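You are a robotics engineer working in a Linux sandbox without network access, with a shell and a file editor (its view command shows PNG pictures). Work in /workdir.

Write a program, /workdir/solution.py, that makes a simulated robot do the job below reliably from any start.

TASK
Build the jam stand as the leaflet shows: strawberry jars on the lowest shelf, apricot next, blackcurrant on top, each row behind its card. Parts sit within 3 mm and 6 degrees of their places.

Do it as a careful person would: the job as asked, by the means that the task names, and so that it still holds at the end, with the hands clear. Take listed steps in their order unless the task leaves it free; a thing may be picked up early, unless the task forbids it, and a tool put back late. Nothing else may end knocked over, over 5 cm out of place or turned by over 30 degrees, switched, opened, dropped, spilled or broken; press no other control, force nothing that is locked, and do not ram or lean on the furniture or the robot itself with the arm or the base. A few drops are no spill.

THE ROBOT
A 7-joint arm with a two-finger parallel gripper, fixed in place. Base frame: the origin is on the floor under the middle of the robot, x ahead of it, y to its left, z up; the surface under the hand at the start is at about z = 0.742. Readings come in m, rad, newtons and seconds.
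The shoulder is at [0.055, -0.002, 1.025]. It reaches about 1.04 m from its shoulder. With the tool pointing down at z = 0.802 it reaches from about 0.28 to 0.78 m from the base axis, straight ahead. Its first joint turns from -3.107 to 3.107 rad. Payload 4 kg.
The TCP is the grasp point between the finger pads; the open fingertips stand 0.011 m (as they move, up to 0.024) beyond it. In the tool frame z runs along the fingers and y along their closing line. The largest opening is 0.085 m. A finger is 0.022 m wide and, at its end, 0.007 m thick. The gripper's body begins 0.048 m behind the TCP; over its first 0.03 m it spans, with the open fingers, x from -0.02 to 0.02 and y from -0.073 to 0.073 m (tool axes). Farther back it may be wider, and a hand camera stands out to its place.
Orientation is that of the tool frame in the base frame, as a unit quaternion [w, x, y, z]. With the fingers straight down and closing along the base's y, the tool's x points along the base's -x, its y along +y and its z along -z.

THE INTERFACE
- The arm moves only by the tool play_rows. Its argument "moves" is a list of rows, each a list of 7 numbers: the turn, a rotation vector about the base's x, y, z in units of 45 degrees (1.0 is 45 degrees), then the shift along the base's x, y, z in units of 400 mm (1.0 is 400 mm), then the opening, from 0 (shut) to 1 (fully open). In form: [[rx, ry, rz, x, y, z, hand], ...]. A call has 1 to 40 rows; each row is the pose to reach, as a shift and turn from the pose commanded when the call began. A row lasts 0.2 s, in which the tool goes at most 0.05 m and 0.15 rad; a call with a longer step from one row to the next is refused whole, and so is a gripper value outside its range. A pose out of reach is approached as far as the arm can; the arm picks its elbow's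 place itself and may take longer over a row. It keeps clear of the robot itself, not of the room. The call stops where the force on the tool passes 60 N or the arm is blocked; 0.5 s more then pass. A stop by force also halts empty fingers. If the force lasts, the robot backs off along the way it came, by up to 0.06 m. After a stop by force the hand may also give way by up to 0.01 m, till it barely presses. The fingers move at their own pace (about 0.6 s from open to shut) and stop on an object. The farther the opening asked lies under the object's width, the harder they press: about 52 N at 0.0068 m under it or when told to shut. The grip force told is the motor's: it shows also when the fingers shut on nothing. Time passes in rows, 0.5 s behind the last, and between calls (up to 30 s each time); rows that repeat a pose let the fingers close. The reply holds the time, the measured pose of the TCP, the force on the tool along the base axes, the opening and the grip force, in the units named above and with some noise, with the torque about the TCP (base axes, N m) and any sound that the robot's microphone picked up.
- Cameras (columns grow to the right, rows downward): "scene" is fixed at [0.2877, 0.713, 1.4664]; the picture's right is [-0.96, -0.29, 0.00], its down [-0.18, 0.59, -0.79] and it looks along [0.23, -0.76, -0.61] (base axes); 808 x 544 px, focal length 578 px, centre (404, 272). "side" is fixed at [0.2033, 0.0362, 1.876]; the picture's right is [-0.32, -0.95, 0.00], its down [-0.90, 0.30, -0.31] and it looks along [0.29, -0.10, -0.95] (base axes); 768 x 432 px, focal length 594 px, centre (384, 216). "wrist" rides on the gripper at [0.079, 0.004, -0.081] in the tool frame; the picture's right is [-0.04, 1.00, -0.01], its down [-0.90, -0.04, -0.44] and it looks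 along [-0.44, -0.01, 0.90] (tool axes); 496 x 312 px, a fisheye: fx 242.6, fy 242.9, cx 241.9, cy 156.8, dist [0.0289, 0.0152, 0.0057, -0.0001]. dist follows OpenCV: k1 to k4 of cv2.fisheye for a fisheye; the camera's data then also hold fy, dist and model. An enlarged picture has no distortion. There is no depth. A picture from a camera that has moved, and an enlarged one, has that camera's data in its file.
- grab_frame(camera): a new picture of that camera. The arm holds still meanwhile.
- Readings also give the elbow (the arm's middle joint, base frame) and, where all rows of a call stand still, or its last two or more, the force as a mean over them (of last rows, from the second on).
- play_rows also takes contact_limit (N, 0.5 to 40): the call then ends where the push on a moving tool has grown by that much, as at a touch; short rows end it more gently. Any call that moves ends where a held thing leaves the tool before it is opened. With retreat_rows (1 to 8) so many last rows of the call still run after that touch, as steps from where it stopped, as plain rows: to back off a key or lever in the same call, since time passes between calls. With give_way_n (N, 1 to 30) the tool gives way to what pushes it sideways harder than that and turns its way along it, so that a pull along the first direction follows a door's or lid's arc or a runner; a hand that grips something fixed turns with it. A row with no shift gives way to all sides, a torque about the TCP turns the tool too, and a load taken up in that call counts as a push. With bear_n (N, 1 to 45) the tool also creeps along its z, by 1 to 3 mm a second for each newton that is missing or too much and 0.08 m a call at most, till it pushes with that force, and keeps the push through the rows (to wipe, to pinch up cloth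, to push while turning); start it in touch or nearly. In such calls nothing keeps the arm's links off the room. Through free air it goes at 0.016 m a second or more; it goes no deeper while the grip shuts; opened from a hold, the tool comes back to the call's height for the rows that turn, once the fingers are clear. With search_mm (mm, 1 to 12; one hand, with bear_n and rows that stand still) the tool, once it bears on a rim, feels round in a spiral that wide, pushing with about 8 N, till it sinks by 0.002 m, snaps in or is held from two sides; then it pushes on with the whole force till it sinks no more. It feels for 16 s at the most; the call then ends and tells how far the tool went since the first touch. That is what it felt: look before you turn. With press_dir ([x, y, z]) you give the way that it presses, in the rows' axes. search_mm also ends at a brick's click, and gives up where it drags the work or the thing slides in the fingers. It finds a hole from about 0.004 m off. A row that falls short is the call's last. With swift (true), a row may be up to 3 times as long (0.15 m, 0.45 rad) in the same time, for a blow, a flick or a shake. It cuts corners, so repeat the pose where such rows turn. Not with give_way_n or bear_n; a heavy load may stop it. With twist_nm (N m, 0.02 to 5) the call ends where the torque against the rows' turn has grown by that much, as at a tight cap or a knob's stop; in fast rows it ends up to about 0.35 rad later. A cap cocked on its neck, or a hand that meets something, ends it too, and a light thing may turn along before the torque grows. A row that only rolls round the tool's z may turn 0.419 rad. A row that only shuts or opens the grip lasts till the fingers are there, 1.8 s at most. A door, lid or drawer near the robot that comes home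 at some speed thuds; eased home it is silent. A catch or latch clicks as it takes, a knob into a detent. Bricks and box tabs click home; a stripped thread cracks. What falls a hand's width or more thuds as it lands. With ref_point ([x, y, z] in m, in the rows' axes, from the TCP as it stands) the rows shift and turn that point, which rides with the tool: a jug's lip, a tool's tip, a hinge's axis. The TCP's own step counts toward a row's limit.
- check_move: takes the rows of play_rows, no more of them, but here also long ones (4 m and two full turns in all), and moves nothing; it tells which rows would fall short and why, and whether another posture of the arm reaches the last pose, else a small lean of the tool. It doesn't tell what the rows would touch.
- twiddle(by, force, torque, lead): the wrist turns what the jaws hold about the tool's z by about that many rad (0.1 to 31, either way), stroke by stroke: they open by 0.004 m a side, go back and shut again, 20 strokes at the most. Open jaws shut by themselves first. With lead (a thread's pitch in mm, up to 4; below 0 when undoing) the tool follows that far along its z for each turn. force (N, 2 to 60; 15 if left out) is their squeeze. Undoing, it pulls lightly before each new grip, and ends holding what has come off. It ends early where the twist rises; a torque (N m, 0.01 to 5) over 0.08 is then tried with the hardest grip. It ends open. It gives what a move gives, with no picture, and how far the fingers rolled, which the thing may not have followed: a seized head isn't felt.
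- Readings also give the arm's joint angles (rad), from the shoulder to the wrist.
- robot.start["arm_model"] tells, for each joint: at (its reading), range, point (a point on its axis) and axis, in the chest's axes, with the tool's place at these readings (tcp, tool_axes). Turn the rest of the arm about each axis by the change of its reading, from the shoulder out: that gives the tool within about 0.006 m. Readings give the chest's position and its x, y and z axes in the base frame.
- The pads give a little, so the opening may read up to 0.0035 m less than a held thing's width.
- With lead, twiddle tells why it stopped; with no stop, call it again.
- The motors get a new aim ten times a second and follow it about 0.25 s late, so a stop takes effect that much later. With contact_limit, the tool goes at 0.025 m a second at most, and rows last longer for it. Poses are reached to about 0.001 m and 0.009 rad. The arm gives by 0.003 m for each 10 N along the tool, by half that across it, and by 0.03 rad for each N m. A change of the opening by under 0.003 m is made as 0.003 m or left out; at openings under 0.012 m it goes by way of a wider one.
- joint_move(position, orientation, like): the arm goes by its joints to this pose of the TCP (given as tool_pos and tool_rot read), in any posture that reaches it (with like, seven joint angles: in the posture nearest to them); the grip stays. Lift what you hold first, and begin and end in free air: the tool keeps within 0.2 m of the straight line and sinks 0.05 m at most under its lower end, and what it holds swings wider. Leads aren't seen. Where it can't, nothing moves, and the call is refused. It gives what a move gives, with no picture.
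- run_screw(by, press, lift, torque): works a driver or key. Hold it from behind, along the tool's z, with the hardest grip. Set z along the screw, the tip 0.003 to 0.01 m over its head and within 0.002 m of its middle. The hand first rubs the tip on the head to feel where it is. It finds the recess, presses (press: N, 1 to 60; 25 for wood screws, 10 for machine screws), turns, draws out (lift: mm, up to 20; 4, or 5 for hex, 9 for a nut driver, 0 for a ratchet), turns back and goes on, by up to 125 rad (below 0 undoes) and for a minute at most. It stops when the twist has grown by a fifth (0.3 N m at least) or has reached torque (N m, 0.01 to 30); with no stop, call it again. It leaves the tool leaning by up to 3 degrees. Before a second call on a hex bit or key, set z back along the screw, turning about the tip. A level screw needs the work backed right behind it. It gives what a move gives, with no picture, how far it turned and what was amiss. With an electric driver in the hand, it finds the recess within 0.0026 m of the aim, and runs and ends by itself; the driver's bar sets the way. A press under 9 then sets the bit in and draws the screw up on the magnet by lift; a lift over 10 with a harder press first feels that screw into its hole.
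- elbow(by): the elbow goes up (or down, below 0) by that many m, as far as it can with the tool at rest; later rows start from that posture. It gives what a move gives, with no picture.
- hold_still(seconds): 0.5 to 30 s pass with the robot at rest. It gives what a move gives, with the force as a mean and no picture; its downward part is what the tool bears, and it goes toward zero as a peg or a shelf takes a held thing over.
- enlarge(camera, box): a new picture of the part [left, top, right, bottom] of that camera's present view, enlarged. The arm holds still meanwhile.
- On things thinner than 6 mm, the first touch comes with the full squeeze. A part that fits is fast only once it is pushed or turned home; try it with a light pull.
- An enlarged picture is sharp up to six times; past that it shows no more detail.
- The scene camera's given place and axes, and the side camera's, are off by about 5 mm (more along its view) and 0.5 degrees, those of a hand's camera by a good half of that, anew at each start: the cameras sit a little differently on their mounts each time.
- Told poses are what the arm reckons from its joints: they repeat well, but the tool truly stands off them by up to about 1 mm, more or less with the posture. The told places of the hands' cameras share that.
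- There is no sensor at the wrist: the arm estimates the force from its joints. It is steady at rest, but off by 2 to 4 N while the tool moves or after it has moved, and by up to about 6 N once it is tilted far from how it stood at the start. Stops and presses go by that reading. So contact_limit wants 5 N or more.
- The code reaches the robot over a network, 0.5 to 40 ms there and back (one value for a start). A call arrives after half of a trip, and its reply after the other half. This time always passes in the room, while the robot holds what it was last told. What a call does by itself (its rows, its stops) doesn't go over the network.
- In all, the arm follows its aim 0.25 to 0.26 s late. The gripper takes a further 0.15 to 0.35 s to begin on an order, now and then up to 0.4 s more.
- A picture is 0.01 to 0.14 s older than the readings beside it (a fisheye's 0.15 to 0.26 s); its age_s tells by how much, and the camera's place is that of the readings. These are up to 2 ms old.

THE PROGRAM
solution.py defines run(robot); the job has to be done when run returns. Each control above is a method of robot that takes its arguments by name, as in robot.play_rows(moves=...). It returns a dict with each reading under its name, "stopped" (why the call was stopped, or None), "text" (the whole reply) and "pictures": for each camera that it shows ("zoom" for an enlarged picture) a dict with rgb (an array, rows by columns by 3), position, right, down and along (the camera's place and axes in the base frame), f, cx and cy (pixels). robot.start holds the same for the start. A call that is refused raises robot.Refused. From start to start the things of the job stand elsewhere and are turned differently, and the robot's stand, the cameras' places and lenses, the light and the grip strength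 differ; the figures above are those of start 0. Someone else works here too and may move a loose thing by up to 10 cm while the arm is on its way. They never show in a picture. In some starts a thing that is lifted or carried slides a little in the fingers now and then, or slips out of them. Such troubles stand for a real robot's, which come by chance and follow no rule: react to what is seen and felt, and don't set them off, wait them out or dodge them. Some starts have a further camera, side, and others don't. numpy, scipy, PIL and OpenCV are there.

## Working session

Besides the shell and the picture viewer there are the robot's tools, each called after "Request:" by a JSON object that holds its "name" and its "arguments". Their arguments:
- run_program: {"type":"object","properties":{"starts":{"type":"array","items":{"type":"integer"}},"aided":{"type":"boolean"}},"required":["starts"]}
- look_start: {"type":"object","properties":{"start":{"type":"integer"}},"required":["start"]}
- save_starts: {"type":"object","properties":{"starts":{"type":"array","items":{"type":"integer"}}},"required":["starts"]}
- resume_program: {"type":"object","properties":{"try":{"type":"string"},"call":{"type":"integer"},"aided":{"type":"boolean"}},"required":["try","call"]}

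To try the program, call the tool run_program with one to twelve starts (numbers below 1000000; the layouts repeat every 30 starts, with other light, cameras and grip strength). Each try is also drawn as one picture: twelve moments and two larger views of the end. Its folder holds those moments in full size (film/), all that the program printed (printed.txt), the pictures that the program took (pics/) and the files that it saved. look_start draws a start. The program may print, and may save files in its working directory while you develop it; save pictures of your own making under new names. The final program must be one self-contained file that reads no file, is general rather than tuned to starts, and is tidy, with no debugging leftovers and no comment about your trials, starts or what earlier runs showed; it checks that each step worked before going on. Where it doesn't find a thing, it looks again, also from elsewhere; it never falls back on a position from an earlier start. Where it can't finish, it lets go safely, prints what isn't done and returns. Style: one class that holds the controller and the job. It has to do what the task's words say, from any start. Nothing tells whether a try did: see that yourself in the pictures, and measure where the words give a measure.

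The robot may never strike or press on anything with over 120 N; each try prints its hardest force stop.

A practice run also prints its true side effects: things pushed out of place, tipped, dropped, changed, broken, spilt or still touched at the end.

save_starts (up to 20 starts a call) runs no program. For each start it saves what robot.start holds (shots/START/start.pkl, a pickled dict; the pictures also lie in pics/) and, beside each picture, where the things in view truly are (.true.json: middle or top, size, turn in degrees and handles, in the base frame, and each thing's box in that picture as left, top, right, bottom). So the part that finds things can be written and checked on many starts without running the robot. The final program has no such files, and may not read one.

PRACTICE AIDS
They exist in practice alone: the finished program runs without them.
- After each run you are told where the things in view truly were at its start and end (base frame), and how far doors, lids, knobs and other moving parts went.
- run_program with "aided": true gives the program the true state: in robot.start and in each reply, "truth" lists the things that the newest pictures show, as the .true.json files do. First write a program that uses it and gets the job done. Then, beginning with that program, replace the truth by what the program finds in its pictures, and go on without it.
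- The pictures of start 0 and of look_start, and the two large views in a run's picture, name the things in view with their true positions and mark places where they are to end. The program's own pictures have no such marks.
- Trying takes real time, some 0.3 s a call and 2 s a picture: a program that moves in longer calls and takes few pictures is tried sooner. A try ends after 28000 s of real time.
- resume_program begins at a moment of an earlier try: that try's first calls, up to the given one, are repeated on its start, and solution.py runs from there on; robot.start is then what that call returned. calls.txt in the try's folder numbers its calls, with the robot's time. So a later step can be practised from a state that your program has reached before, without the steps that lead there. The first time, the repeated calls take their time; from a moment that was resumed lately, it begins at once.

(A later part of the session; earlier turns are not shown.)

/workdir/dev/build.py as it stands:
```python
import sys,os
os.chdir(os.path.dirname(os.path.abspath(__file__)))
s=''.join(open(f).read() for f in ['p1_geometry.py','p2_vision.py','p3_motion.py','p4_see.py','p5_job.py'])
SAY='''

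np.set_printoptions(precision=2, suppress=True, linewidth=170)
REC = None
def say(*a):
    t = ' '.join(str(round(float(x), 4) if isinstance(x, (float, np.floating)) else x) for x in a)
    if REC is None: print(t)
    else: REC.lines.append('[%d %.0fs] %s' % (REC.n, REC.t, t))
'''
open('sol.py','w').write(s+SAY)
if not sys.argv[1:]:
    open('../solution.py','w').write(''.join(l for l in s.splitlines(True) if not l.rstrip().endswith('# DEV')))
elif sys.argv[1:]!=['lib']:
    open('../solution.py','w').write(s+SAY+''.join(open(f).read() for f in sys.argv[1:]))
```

Request:
{"name": "run_program", "arguments": {"starts": [112,113,114,115,116,117,118,119,120,121]}}

```text
start 112: the program ran to its end; ended at 810 s after 508 calls; force stops 0; side effects: none; picture: runs/028_start112/film.png
truly, at the start (base frame, m): jam stand base middle [0.52, 0.026, 0.763], turned -66.0 degrees; stepped side middle [0.298, -0.025, 0.795], turned -179.0 degrees; sign post middle [0.634, -0.131, 0.833], turned 46.0 degrees; stepped side middle [0.339, -0.056, 0.795], turned -173.0 degrees; sign post middle [0.632, -0.178, 0.833], turned -160.0 degrees; jar shelf middle [0.285, 0.289, 0.755], turned -72.0 degrees; flavour card middle [0.61, -0.231, 0.772], turned -92.0 degrees; strawberry jam jar middle [0.482, -0.162, 0.767], turned 88.0 degrees; strawberry jam jar middle [0.522, -0.367, 0.767], turned -89.0 degrees; strawberry jam jar middle [0.358, -0.251, 0.767], turned -71.0 degrees; jar shelf middle [0.399, 0.248, 0.755], turned -79.0 degrees; flavour card middle [0.608, -0.292, 0.772], turned -92.0 degrees; apricot jam jar middle [0.368, -0.349, 0.767], turned -59.0 degrees; apricot jam jar middle [0.452, -0.255, 0.767], turned 45.0 degrees; apricot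 jam jar middle [0.44, -0.33, 0.767], turned -81.0 degrees; jar shelf middle [0.468, 0.32, 0.755], turned -82.0 degrees
truly, at the end (base frame, m): jam stand base middle [0.52, 0.026, 0.763], turned -66.0 degrees; stepped side middle [0.474, 0.112, 0.802], turned -66.0 degrees; sign post middle [0.632, 0.004, 0.836], turned 57.0 degrees; stepped side middle [0.554, -0.066, 0.802], turned -66.0 degrees; sign post middle [0.578, 0.124, 0.836], turned -44.0 degrees; jar shelf middle [0.565, 0.045, 0.844], turned -66.0 degrees; flavour card middle [0.443, -0.008, 0.801], turned -65.0 degrees; strawberry jam jar middle [0.491, -0.05, 0.808], turned 56.0 degrees; strawberry jam jar middle [0.467, 0.003, 0.808], turned -52.0 degrees; strawberry jam jar middle [0.442, 0.056, 0.808], turned -32.0 degrees; jar shelf middle [0.513, 0.022, 0.817], turned -66.0 degrees; flavour card middle [0.494, 0.014, 0.828], turned -66.0 degrees; apricot jam jar middle [0.518, 0.024, 0.834], turned -8.0 degrees; apricot jam jar middle [0.494, 0.078, 0.834], turned 175.0 degrees; apricot jam jar middle [0.542, -0.028, 0.834], turned -40.0 degrees; jar shelf middle [0.462, 0.0, 0.791], turned -66.0 degrees
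Looking again: the jar is no longer where it was.
The jam stand is built.

start 113: the program ran to its end; ended at 1065 s after 667 calls; force stops 0; side effects: none; picture: runs/028_start113/film.png
truly, at the start (base frame, m): jam stand base middle [0.38, 0.389, 0.759], turned -38.0 degrees; stepped side middle [0.271, 0.225, 0.795], turned -136.0 degrees; sign post middle [0.629, 0.386, 0.839], turned -150.0 degrees; stepped side middle [0.28, 0.284, 0.795], turned -128.0 degrees; sign post middle [0.666, 0.347, 0.839], turned -29.0 degrees; jar shelf middle [0.051, 0.407, 0.75], turned -39.0 degrees; flavour card middle [0.691, 0.286, 0.769], turned 133.0 degrees; strawberry jam jar middle [0.409, 0.139, 0.764], turned 57.0 degrees; strawberry jam jar middle [0.466, 0.088, 0.764], turned -30.0 degrees; strawberry jam jar middle [0.572, 0.249, 0.764], turned -38.0 degrees; jar shelf middle [0.085, 0.51, 0.75], turned -49.0 degrees; flavour card middle [0.738, 0.236, 0.769], turned -47.0 degrees; apricot jam jar middle [0.602, 0.1, 0.764], turned -26.0 degrees; apricot jam jar middle [0.504, 0.257, 0.764], turned -49.0 degrees; apricot jam jar middle [0.674, 0.181, 0.764], turned -126.0 degrees; jar shelf middle [0.171, 0.592, 0.75], turned 130.0 degrees
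truly, at the end (base frame, m): jam stand base middle [0.382, 0.392, 0.759], turned -40.0 degrees; stepped side middle [0.463, 0.315, 0.804], turned -40.0 degrees; sign post middle [0.391, 0.522, 0.842], turned -68.0 degrees; stepped side middle [0.291, 0.457, 0.804], turned -39.0 degrees; sign post middle [0.508, 0.425, 0.842], turned -22.0 degrees; jar shelf middle [0.378, 0.386, 0.821], turned -39.0 degrees; flavour card middle [0.322, 0.317, 0.802], turned 140.0 degrees; strawberry jam jar middle [0.288, 0.383, 0.81], turned 86.0 degrees; strawberry jam jar middle [0.341, 0.34, 0.81], turned 14.0 degrees; strawberry jam jar middle [0.392, 0.298, 0.81], turned -5.0 degrees; jar shelf middle [0.337, 0.336, 0.791], turned -40.0 degrees; flavour card middle [0.363, 0.367, 0.833], turned -40.0 degrees; apricot jam jar middle [0.33, 0.433, 0.84], turned 15.0 degrees; apricot jam jar middle [0.434, 0.348, 0.84], turned 39.0 degrees; apricot jam jar middle [0.383, 0.39, 0.84], turned -93.0 degrees; jar shelf middle [0.419, 0.436, 0.851], turned -39.0 degrees
Looking again: the shelf did not go into its place.
The jam stand is built.

start 114: the program ran to its end; ended at 979 s after 585 calls; force stops 0; side effects: none; picture: runs/028_start114/film.png
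truly, at the start (base frame, m): jam stand base middle [0.552, 0.056, 0.756], turned -69.0 degrees; stepped side middle [0.283, 0.031, 0.79], turned -162.0 degrees; sign post middle [0.661, -0.086, 0.832], turned 117.0 degrees; stepped side middle [0.382, 0.062, 0.79], turned -162.0 degrees; sign post middle [0.685, -0.131, 0.832], turned 162.0 degrees; jar shelf middle [0.256, 0.307, 0.747], turned 100.0 degrees; flavour card middle [0.723, -0.251, 0.765], turned 118.0 degrees; strawberry jam jar middle [0.511, -0.152, 0.76], turned -91.0 degrees; strawberry jam jar middle [0.525, -0.221, 0.76], turned -39.0 degrees; strawberry jam jar middle [0.402, -0.242, 0.76], turned -88.0 degrees; jar shelf middle [0.355, 0.301, 0.747], turned -74.0 degrees; flavour card middle [0.747, -0.201, 0.765], turned 118.0 degrees; apricot jam jar middle [0.461, -0.367, 0.76], turned -49.0 degrees; apricot jam jar middle [0.431, -0.148, 0.76], turned -89.0 degrees; apricot jam jar middle [0.613, -0.297, 0.76], turned -66.0 degrees; jar shelf middle [0.442, 0.336, 0.747], turned -70.0 degrees
truly, at the end (base frame, m): jam stand base middle [0.555, 0.057, 0.756], turned -70.0 degrees; stepped side middle [0.584, -0.045, 0.798], turned -70.0 degrees; sign post middle [0.625, 0.159, 0.835], turned -171.0 degrees; stepped side middle [0.512, 0.154, 0.798], turned -70.0 degrees; sign post middle [0.674, 0.025, 0.835], turned 170.0 degrees; jar shelf middle [0.606, 0.075, 0.843], turned -70.0 degrees; flavour card middle [0.469, 0.026, 0.797], turned 110.0 degrees; strawberry jam jar middle [0.497, 0.034, 0.804], turned -27.0 degrees; strawberry jam jar middle [0.475, 0.095, 0.804], turned 30.0 degrees; strawberry jam jar middle [0.519, -0.025, 0.804], turned -54.0 degrees; jar shelf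 middle [0.491, 0.033, 0.785], turned -70.0 degrees; flavour card middle [0.527, 0.046, 0.825], turned 110.0 degrees; apricot jam jar middle [0.555, 0.057, 0.833], turned 5.0 degrees; apricot jam jar middle [0.532, 0.116, 0.833], turned -58.0 degrees; apricot jam jar middle [0.577, -0.003, 0.833], turned -33.0 degrees; jar shelf middle [0.549, 0.054, 0.814], turned -70.0 degrees
Looking again: the jar is not in the hand as it should be.
Looking again: the sign is not in the hand as it should be.
The jam stand is built.

start 115: the program ran to its end; ended at 984 s after 573 calls; force stops 0; side effects: none; picture: runs/028_start115/film.png
truly, at the start (base frame, m): jam stand base middle [0.478, 0.306, 0.762], turned -52.0 degrees; stepped side middle [0.278, 0.197, 0.797], turned -153.0 degrees; sign post middle [0.696, 0.253, 0.841], turned 41.0 degrees; stepped side middle [0.348, 0.184, 0.797], turned -151.0 degrees; sign post middle [0.72, 0.205, 0.841], turned 127.0 degrees; jar shelf middle [0.146, 0.462, 0.753], turned -60.0 degrees; flavour card middle [0.726, 0.14, 0.772], turned -63.0 degrees; strawberry jam jar middle [0.497, -0.102, 0.766], turned -64.0 degrees; strawberry jam jar middle [0.473, -0.029, 0.766], turned -35.0 degrees; strawberry jam jar middle [0.568, -0.063, 0.766], turned -66.0 degrees; jar shelf middle [0.236, 0.471, 0.753], turned -59.0 degrees; flavour card middle [0.757, 0.08, 0.772], turned -63.0 degrees; apricot jam jar middle [0.408, 0.041, 0.766], turned -59.0 degrees; apricot jam jar middle [0.47, 0.059, 0.766], turned 113.0 degrees; apricot jam jar middle [0.712, -0.002, 0.766], turned 37.0 degrees; jar shelf middle [0.307, 0.535, 0.753], turned -59.0 degrees
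truly, at the end (base frame, m): jam stand base middle [0.478, 0.306, 0.762], turned -52.0 degrees; stepped side middle [0.404, 0.387, 0.806], turned -52.0 degrees; sign post middle [0.514, 0.428, 0.844], turned 8.0 degrees; stepped side middle [0.538, 0.214, 0.806], turned -52.0 degrees; sign post middle [0.606, 0.312, 0.844], turned 140.0 degrees; jar shelf middle [0.521, 0.34, 0.852], turned -52.0 degrees; flavour card middle [0.401, 0.247, 0.805], turned -52.0 degrees; strawberry jam jar middle [0.385, 0.318, 0.812], turned -17.0 degrees; strawberry jam jar middle [0.425, 0.265, 0.812], turned 5.0 degrees; strawberry jam jar middle [0.465, 0.213, 0.812], turned -13.0 degrees; jar shelf middle [0.471, 0.3, 0.823], turned -52.0 degrees; flavour card middle [0.451, 0.285, 0.834], turned -52.0 degrees; apricot jam jar middle [0.516, 0.252, 0.842], turned -39.0 degrees; apricot jam jar middle [0.474, 0.303, 0.842], turned 141.0 degrees; apricot jam jar middle [0.435, 0.357, 0.842], turned 78.0 degrees; jar shelf middle [0.42, 0.261, 0.793], turned -52.0 degrees
Looking again: the card is not in the hand as it should be.
The jam stand is built.

start 116: the program ran to its end; ended at 1805 s after 737 calls; force stops 0; side effects: none; picture: runs/028_start116/film.png
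truly, at the start (base frame, m): jam stand base middle [0.57, 0.502, 0.751], turned -143.0 degrees; stepped side middle [0.304, 0.304, 0.784], turned -136.0 degrees; sign post middle [0.695, 0.356, 0.824], turned 85.0 degrees; stepped side middle [0.415, 0.363, 0.784], turned -167.0 degrees; sign post middle [0.699, 0.306, 0.824], turned 84.0 degrees; jar shelf middle [0.174, 0.513, 0.742], turned -50.0 degrees; flavour card middle [0.686, 0.185, 0.76], turned 94.0 degrees; strawberry jam jar middle [0.474, 0.11, 0.755], turned -48.0 degrees; strawberry jam jar middle [0.698, 0.038, 0.755], turned 128.0 degrees; strawberry jam jar middle [0.604, 0.095, 0.755], turned -41.0 degrees; jar shelf middle [0.187, 0.627, 0.742], turned -44.0 degrees; flavour card middle [0.727, 0.22, 0.76], turned 94.0 degrees; apricot jam jar middle [0.52, 0.06, 0.755], turned -31.0 degrees; apricot jam jar middle [0.519, 0.297, 0.755], turned -28.0 degrees; apricot jam jar middle [0.623, 0.177, 0.755], turned -45.0 degrees; jar shelf middle [0.26, 0.672, 0.742], turned 131.0 degrees
truly, at the end (base frame, m): jam stand base middle [0.57, 0.502, 0.751], turned -143.0 degrees; stepped side middle [0.484, 0.446, 0.792], turned -143.0 degrees; sign post middle [0.695, 0.356, 0.824], turned 85.0 degrees; stepped side middle [0.647, 0.57, 0.792], turned -143.0 degrees; sign post middle [0.699, 0.306, 0.824], turned 84.0 degrees; jar shelf middle [0.53, 0.556, 0.78], turned -143.0 degrees; flavour card middle [0.686, 0.185, 0.76], turned 94.0 degrees; strawberry jam jar middle [0.529, 0.117, 0.755], turned -93.0 degrees; strawberry jam jar middle [0.533, 0.551, 0.798], turned 177.0 degrees; strawberry jam jar middle [0.581, 0.589, 0.798], turned -8.0 degrees; jar shelf middle [0.566, 0.508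, 0.808], turned -143.0 degrees; flavour card middle [0.727, 0.22, 0.76], turned 94.0 degrees; apricot jam jar middle [0.516, 0.057, 0.755], turned -30.0 degrees; apricot jam jar middle [0.519, 0.297, 0.755], turned -28.0 degrees; apricot jam jar middle [0.623, 0.177, 0.755], turned -45.0 degrees; jar shelf middle [0.601, 0.461, 0.835], turned -143.0 degrees
Looking again: the shelf is not in the hand as it should be.
Looking again: the jar is not in the hand as it should be.
Looking again: the fingers met something beside the jar.
Looking again: the hand can't get at the jar.
Looking again: the hand can't get at the jar.
Looking again: the hand can't get at the jar.
Looking again: the hand can't get at the jar.
Looking again: the hand can't get at the jar.
Looking again: the hand can't get at the jar.
Looking again: the hand can't get at the jar.
Looking again: the hand can't get at the jar.
Looking again: the hand can't get at the jar.
Looking again: the hand can't get at the jar.
Looking again: the hand can't get at the jar.
Not done: strawberry jar, apricot jar, apricot jar, apricot jar, blackcurrant jar, blackcurrant jar, blackcurrant jar, strawberry card, apricot card, blackcurrant card, post, post, sign

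start 117: the program ran to its end; ended at 834 s after 504 calls; force stops 0; side effects: none; picture: runs/028_start117/film.png
truly, at the start (base frame, m): jam stand base middle [0.464, 0.323, 0.753], turned 148.0 degrees; stepped side middle [0.331, 0.156, 0.786], turned -133.0 degrees; sign post middle [0.649, 0.263, 0.826], turned -47.0 degrees; stepped side middle [0.371, 0.173, 0.786], turned -135.0 degrees; sign post middle [0.68, 0.224, 0.826], turned -53.0 degrees; jar shelf middle [0.149, 0.335, 0.744], turned -46.0 degrees; flavour card middle [0.752, 0.169, 0.762], turned 129.0 degrees; strawberry jam jar middle [0.593, 0.062, 0.757], turned -61.0 degrees; strawberry jam jar middle [0.517, 0.105, 0.757], turned -9.0 degrees; strawberry jam jar middle [0.686, 0.065, 0.757], turned -42.0 degrees; jar shelf middle [0.179, 0.443, 0.744], turned -37.0 degrees; flavour card middle [0.737, 0.117, 0.762], turned 129.0 degrees; apricot jam jar middle [0.452, 0.046, 0.757], turned -121.0 degrees; apricot jam jar middle [0.575, 0.171, 0.757], turned -78.0 degrees; apricot jam jar middle [0.649, 0.108, 0.757], turned -52.0 degrees; jar shelf middle [0.249, 0.508, 0.744], turned -41.0 degrees
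truly, at the end (base frame, m): jam stand base middle [0.464, 0.323, 0.753], turned 148.0 degrees; stepped side middle [0.555, 0.275, 0.794], turned 148.0 degrees; sign post middle [0.471, 0.204, 0.829], turned -88.0 degrees; stepped side middle [0.381, 0.383, 0.794], turned 148.0 degrees; sign post middle [0.353, 0.277, 0.829], turned -18.0 degrees; jar shelf middle [0.467, 0.329, 0.809], turned 148.0 degrees; flavour card middle [0.511, 0.399, 0.792], turned 148.0 degrees; strawberry jam jar middle [0.497, 0.375, 0.799], turned -16.0 degrees; strawberry jam jar middle [0.549, 0.342, 0.799], turned 15.0 degrees; strawberry jam jar middle [0.445, 0.407, 0.799], turned 12.0 degrees; jar shelf middle [0.5, 0.38, 0.781], turned 148.0 degrees; flavour card middle [0.479, 0.349, 0.82], turned 148.0 degrees; apricot jam jar middle [0.516, 0.292, 0.827], turned -91.0 degrees; apricot jam jar middle [0.412, 0.356, 0.827], turned -4.0 degrees; apricot jam jar middle [0.464, 0.324, 0.827], turned -23.0 degrees; jar shelf middle [0.437, 0.278, 0.837], turned 148.0 degrees
Looking again: the jar is no longer where it was.
The jam stand is built.

start 118: the program ran to its end; ended at 850 s after 510 calls; force stops 0; side effects: none; picture: runs/028_start118/film.png
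truly, at the start (base frame, m): jam stand base middle [0.513, 0.034, 0.75], turned -90.0 degrees; stepped side middle [0.286, 0.018, 0.782], turned 176.0 degrees; sign post middle [0.567, -0.172, 0.821], turned 87.0 degrees; stepped side middle [0.354, 0.032, 0.782], turned 164.0 degrees; sign post middle [0.568, -0.22, 0.821], turned -137.0 degrees; jar shelf middle [0.32, 0.283, 0.741], turned -94.0 degrees; flavour card middle [0.547, -0.336, 0.759], turned 90.0 degrees; strawberry jam jar middle [0.435, -0.279, 0.754], turned -79.0 degrees; strawberry jam jar middle [0.349, -0.197, 0.754], turned -104.0 degrees; strawberry jam jar middle [0.477, -0.152, 0.754], turned -98.0 degrees; jar shelf middle [0.434, 0.29, 0.741], turned -86.0 degrees; flavour card middle [0.589, -0.305, 0.759], turned 90.0 degrees; apricot jam jar middle [0.259, -0.267, 0.754], turned -76.0 degrees; apricot jam jar middle [0.263, -0.341, 0.754], turned -121.0 degrees; apricot jam jar middle [0.438, -0.224, 0.754], turned -110.0 degrees; jar shelf middle [0.565, 0.298, 0.741], turned -88.0 degrees
truly, at the end (base frame, m): jam stand base middle [0.513, 0.034, 0.75], turned -90.0 degrees; stepped side middle [0.505, -0.064, 0.789], turned -90.0 degrees; sign post middle [0.606, -0.032, 0.824], turned 101.0 degrees; stepped side middle [0.505, 0.133, 0.789], turned -90.0 degrees; sign post middle [0.606, 0.101, 0.824], turned -47.0 degrees; jar shelf middle [0.563, 0.034, 0.831], turned -90.0 degrees; flavour card middle [0.427, 0.035, 0.788], turned 90.0 degrees; strawberry jam jar middle [0.454, 0.035, 0.795], turned -21.0 degrees; strawberry jam jar middle [0.454, -0.024, 0.795], turned -41.0 degrees; strawberry jam jar middle [0.454, 0.095, 0.795], turned -26.0 degrees; jar shelf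 middle [0.506, 0.035, 0.805], turned -90.0 degrees; flavour card middle [0.484, 0.036, 0.815], turned 90.0 degrees; apricot jam jar middle [0.512, -0.024, 0.822], turned -35.0 degrees; apricot jam jar middle [0.512, 0.035, 0.822], turned -61.0 degrees; apricot jam jar middle [0.511, 0.095, 0.822], turned -66.0 degrees; jar shelf middle [0.448, 0.035, 0.778], turned -90.0 degrees
Looking again: the jar is no longer where it was.
The jam stand is built.

start 119: the program ran to its end; ended at 754 s after 491 calls; force stops 0; side effects: none; picture: runs/028_start119/film.png
truly, at the start (base frame, m): jam stand base middle [0.396, 0.422, 0.752], turned -32.0 degrees; stepped side middle [0.281, 0.23, 0.786], turned -116.0 degrees; sign post middle [0.602, 0.486, 0.828], turned -37.0 degrees; stepped side middle [0.305, 0.27, 0.786], turned -112.0 degrees; sign post middle [0.636, 0.447, 0.828], turned -43.0 degrees; jar shelf middle [0.09, 0.366, 0.743], turned -33.0 degrees; flavour card middle [0.657, 0.388, 0.761], turned -49.0 degrees; strawberry jam jar middle [0.692, 0.213, 0.756], turned -33.0 degrees; strawberry jam jar middle [0.542, 0.332, 0.756], turned -108.0 degrees; strawberry jam jar middle [0.423, 0.202, 0.756], turned -44.0 degrees; jar shelf middle [0.108, 0.492, 0.743], turned -38.0 degrees; flavour card middle [0.701, 0.339, 0.761], turned 131.0 degrees; apricot jam jar middle [0.552, 0.159, 0.756], turned -44.0 degrees; apricot jam jar middle [0.569, 0.106, 0.756], turned -23.0 degrees; apricot jam jar middle [0.62, 0.154, 0.756], turned -12.0 degrees; jar shelf middle [0.146, 0.585, 0.743], turned -40.0 degrees
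truly, at the end (base frame, m): jam stand base middle [0.396, 0.423, 0.752], turned -32.0 degrees; stepped side middle [0.302, 0.473, 0.795], turned -32.0 degrees; sign post middle [0.389, 0.546, 0.831], turned 25.0 degrees; stepped side middle [0.481, 0.359, 0.795], turned -32.0 degrees; sign post middle [0.51, 0.469, 0.831], turned -40.0 degrees; jar shelf middle [0.424, 0.468, 0.84], turned -32.0 degrees; flavour card middle [0.345, 0.344, 0.793], turned -33.0 degrees; strawberry jam jar middle [0.361, 0.368, 0.801], turned -4.0 degrees; strawberry jam jar middle [0.415, 0.335, 0.801], turned -23.0 degrees; strawberry jam jar middle [0.307, 0.403, 0.801], turned -12.0 degrees; jar shelf middle [0.391, 0.416, 0.811], turned -33.0 degrees; flavour card middle [0.379, 0.396, 0.822], turned 147.0 degrees; apricot jam jar middle [0.448, 0.386, 0.829], turned -14.0 degrees; apricot jam jar middle [0.341, 0.455, 0.829], turned 85.0 degrees; apricot jam jar middle [0.395, 0.421, 0.829], turned 19.0 degrees; jar shelf middle [0.358, 0.364, 0.782], turned -33.0 degrees
The jam stand is built.

start 120: the program ran to its end; ended at 810 s after 502 calls; force stops 0; side effects: none; picture: runs/028_start120/film.png
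truly, at the start (base frame, m): jam stand base middle [0.506, -0.114, 0.758], turned -107.0 degrees; stepped side middle [0.288, -0.111, 0.792], turned 171.0 degrees; sign post middle [0.587, -0.352, 0.834], turned -29.0 degrees; stepped side middle [0.351, -0.082, 0.792], turned 168.0 degrees; sign post middle [0.571, -0.4, 0.834], turned -97.0 degrees; jar shelf middle [0.377, 0.185, 0.749], turned -94.0 degrees; flavour card middle [0.564, -0.493, 0.767], turned -108.0 degrees; strawberry jam jar middle [0.344, -0.449, 0.762], turned -80.0 degrees; strawberry jam jar middle [0.48, -0.408, 0.762], turned -101.0 degrees; strawberry jam jar middle [0.411, -0.305, 0.762], turned 79.0 degrees; jar shelf middle [0.452, 0.178, 0.749], turned -94.0 degrees; flavour card middle [0.532, -0.448, 0.767], turned -108.0 degrees; apricot jam jar middle [0.354, -0.28, 0.762], turned -76.0 degrees; apricot jam jar middle [0.398, -0.434, 0.762], turned -108.0 degrees; apricot jam jar middle [0.397, -0.516, 0.762], turned -83.0 degrees; jar shelf middle [0.547, 0.156, 0.749], turned -96.0 degrees
truly, at the end (base frame, m): jam stand base middle [0.506, -0.114, 0.758], turned -107.0 degrees; stepped side middle [0.467, -0.211, 0.8], turned -107.0 degrees; sign post middle [0.579, -0.212, 0.837], turned -27.0 degrees; stepped side middle [0.529, -0.012, 0.8], turned -107.0 degrees; sign post middle [0.622, -0.076, 0.837], turned -7.0 degrees; jar shelf middle [0.557, -0.13, 0.845], turned -107.0 degrees; flavour card middle [0.418, -0.087, 0.799], turned -108.0 degrees; strawberry jam jar middle [0.426, -0.156, 0.806], turned -78.0 degrees; strawberry jam jar middle [0.446, -0.095, 0.806], turned -69.0 degrees; strawberry jam jar middle [0.466, -0.035, 0.806], turned 110.0 degrees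; jar shelf middle [0.498, -0.112, 0.816], turned -107.0 degrees; flavour card middle [0.477, -0.105, 0.827], turned -107.0 degrees; apricot jam jar middle [0.486, -0.174, 0.835], turned -55.0 degrees; apricot jam jar middle [0.503, -0.114, 0.835], turned -73.0 degrees; apricot jam jar middle [0.523, -0.053, 0.835], turned -32.0 degrees; jar shelf middle [0.44, -0.093, 0.788], turned -108.0 degrees
Looking again: the jar is no longer where it was.
The jam stand is built.

start 121: the program ran to its end; ended at 949 s after 630 calls; force stops 0; side effects: none; picture: runs/028_start121/film.png
truly, at the start (base frame, m): jam stand base middle [0.563, 0.038, 0.765], turned -85.0 degrees; stepped side middle [0.315, -0.014, 0.8], turned 176.0 degrees; sign post middle [0.572, -0.155, 0.843], turned -31.0 degrees; stepped side middle [0.398, -0.028, 0.8], turned -162.0 degrees; sign post middle [0.594, -0.203, 0.843], turned -70.0 degrees; jar shelf middle [0.337, 0.278, 0.756], turned -92.0 degrees; flavour card middle [0.655, -0.277, 0.775], turned 115.0 degrees; strawberry jam jar middle [0.414, -0.193, 0.769], turned -104.0 degrees; strawberry jam jar middle [0.486, -0.144, 0.769], turned -63.0 degrees; strawberry jam jar middle [0.404, -0.254, 0.769], turned -109.0 degrees; jar shelf middle [0.433, 0.311, 0.756], turned -92.0 degrees; flavour card middle [0.599, -0.267, 0.775], turned 115.0 degrees; apricot jam jar middle [0.414, -0.334, 0.769], turned -75.0 degrees; apricot jam jar middle [0.322, -0.174, 0.769], turned -115.0 degrees; apricot jam jar middle [0.498, -0.209, 0.769], turned -164.0 degrees; jar shelf middle [0.518, 0.312, 0.756], turned -89.0 degrees
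truly, at the end (base frame, m): jam stand base middle [0.563, 0.04, 0.765], turned -85.0 degrees; stepped side middle [0.564, -0.068, 0.809], turned -85.0 degrees; sign post middle [0.672, -0.025, 0.846], turned -21.0 degrees; stepped side middle [0.546, 0.148, 0.809], turned -85.0 degrees; sign post middle [0.66, 0.122, 0.846], turned -14.0 degrees; jar shelf middle [0.492, 0.035, 0.796], turned -86.0 degrees; flavour card middle [0.469, 0.033, 0.807], turned 95.0 degrees; strawberry jam jar middle [0.498, 0.035, 0.815], turned -148.0 degrees; strawberry jam jar middle [0.503, -0.03, 0.815], turned -105.0 degrees; strawberry jam jar middle [0.493, 0.1, 0.815], turned -63.0 degrees; jar shelf middle [0.556, 0.04, 0.825], turned -85.0 degrees; flavour card middle [0.532, 0.038, 0.837], turned 95.0 degrees; apricot jam jar middle [0.561, 0.041, 0.844], turned -28.0 degrees; apricot jam jar middle [0.566, -0.024, 0.844], turned -74.0 degrees; apricot jam jar middle [0.555, 0.105, 0.844], turned -129.0 degrees; jar shelf middle [0.618, 0.046, 0.855], turned -85.0 degrees
Looking again: the jar is not in the hand as it should be.
The jam stand is built.
```

```bash
cd /workdir/dev; export OMP_NUM_THREADS=1 OPENBLAS_NUM_THREADS=1; cmp final_b.py ../solution.py && echo same; cat fin2.py; ls ../runs | tail -12; ls ../runs/028_start116; ls ../runs/028_start116/film; cat ../runs/028_start116/printed.txt
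```

```text
same
# crops of the finished stand from the last tour of unaided runs: fin2.py views run...
from dv import *
ims=[];lab=[]
for r in sys.argv[2:]:
    F=sorted(glob.glob(f'../runs/{r}/pics/*_zoom.png'),key=lambda f:int(f.split('/')[-1].split('_')[0]))[-8:]
    V=[new_view(dict(json.load(open(f[:-3]+'json')),rgb=cv2.imread(f)[:,:,::-1])) for f in F]
    F0=sorted(glob.glob(f'../runs/{r}/pics/*_zoom.png'),key=lambda f:int(f.split('/')[-1].split('_')[0]))
    b=truth(int(r.split('start')[1]))[0];c3=to_world(b,[0,0,.09]);C=[]
    for v in V:
        c=project(v,c3);rr=v.focal*0.18/((c3-v.pose[:3,3])@v.pose[:3,2]);k=160/rr
        C.append((np.linalg.norm(c-[248,200])-150*(unit(v.pose[:3,3]-c3)@-b.pose[:3,1]),cv2.warpAffine(v.rgb[:,:,::-1].copy(),np.array([[k,0,160-k*c[0]],[0,k,160-k*c[1]]]),(320,320),flags=cv2.INTER_CUBIC)))
    C.sort(key=lambda c:c[0]);ims+=[c[1] for c in C[:int(sys.argv[1])]];lab+=[r[9:]]*int(sys.argv[1])
mont(ims,'a.png',4,1,lab)
027_start57
027_start58
028_start112
028_start113
028_start114
028_start115
028_start116
028_start117
028_start118
028_start119
028_start120
028_start121
calls.txt
film
film.png
pics
printed.txt
solution.py
00_0s.png
01_73s.png
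02_113s.png
03_168s.png
04_236s.png
05_339s.png
06_552s.png
07_799s.png
08_1074s.png
09_1308s.png
10_1568s.png
11_1805s.png
Looking again: the shelf is not in the hand as it should be.
Looking again: the jar is not in the hand as it should be.
Looking again: the fingers met something beside the jar.
Looking again: the hand can't get at the jar.
Looking again: the hand can't get at the jar.
Looking again: the hand can't get at the jar.
Looking again: the hand can't get at the jar.
Looking again: the hand can't get at the jar.
Looking again: the hand can't get at the jar.
Looking again: the hand can't get at the jar.
Looking again: the hand can't get at the jar.
Looking again: the hand can't get at the jar.
Looking again: the hand can't get at the jar.
Looking again: the hand can't get at the jar.
Not done: strawberry jar, apricot jar, apricot jar, apricot jar, blackcurrant jar, blackcurrant jar, blackcurrant jar, strawberry card, apricot card, blackcurrant card, post, post, sign
```

View /workdir/runs/028_start116/film.png

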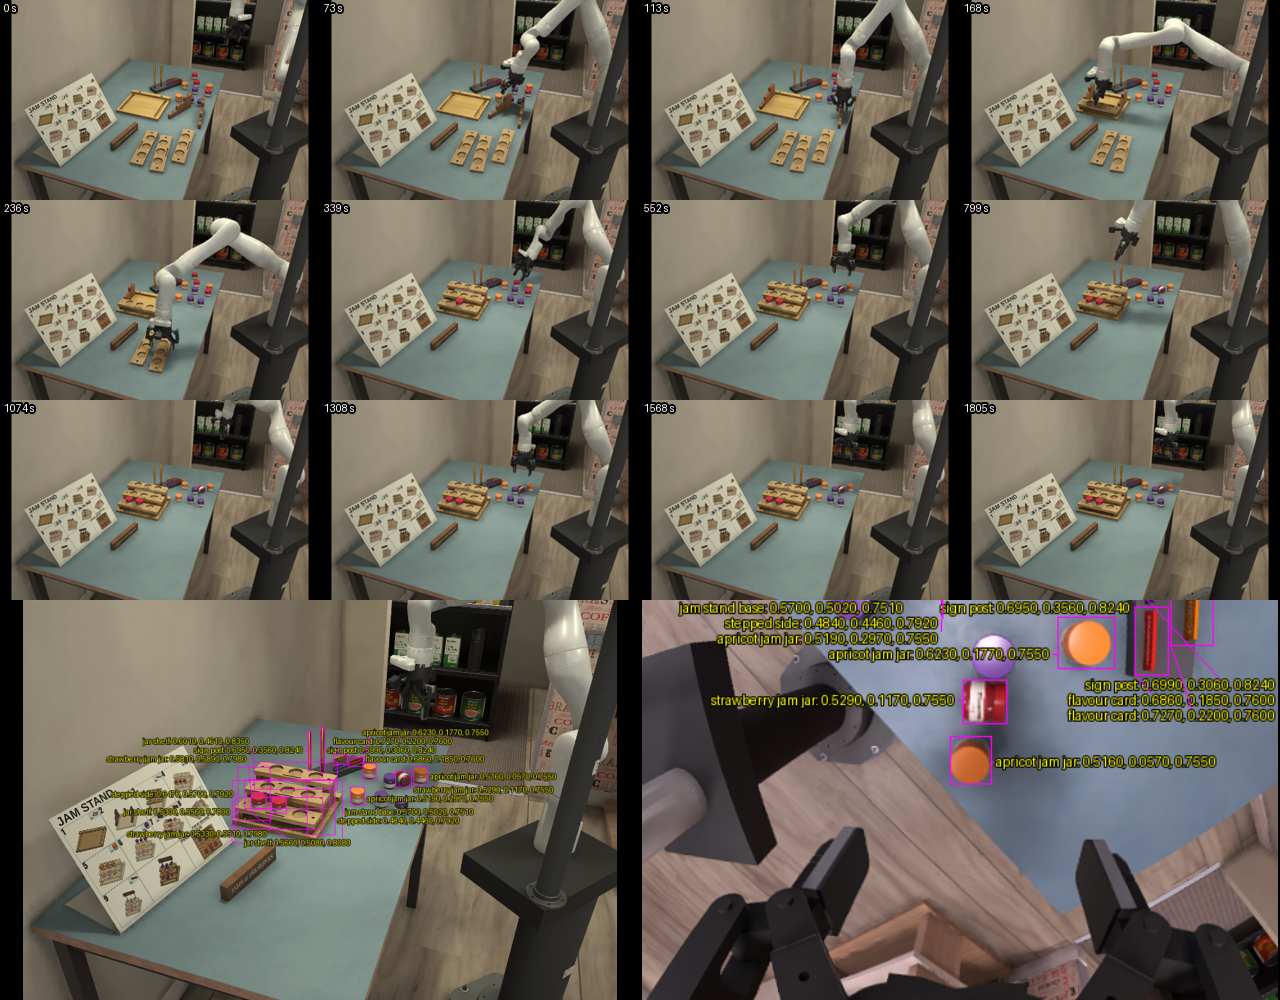

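```bash
cd /workdir/dev; export OMP_NUM_THREADS=1 OPENBLAS_NUM_THREADS=1; python3 build.py lib; python3 fin2.py 1 028_start112 028_start113 028_start114 028_start115 028_start117 028_start118 028_start119 028_start120 028_start121; cmp final_b.py ../solution.py && echo same
```

```text
same
```

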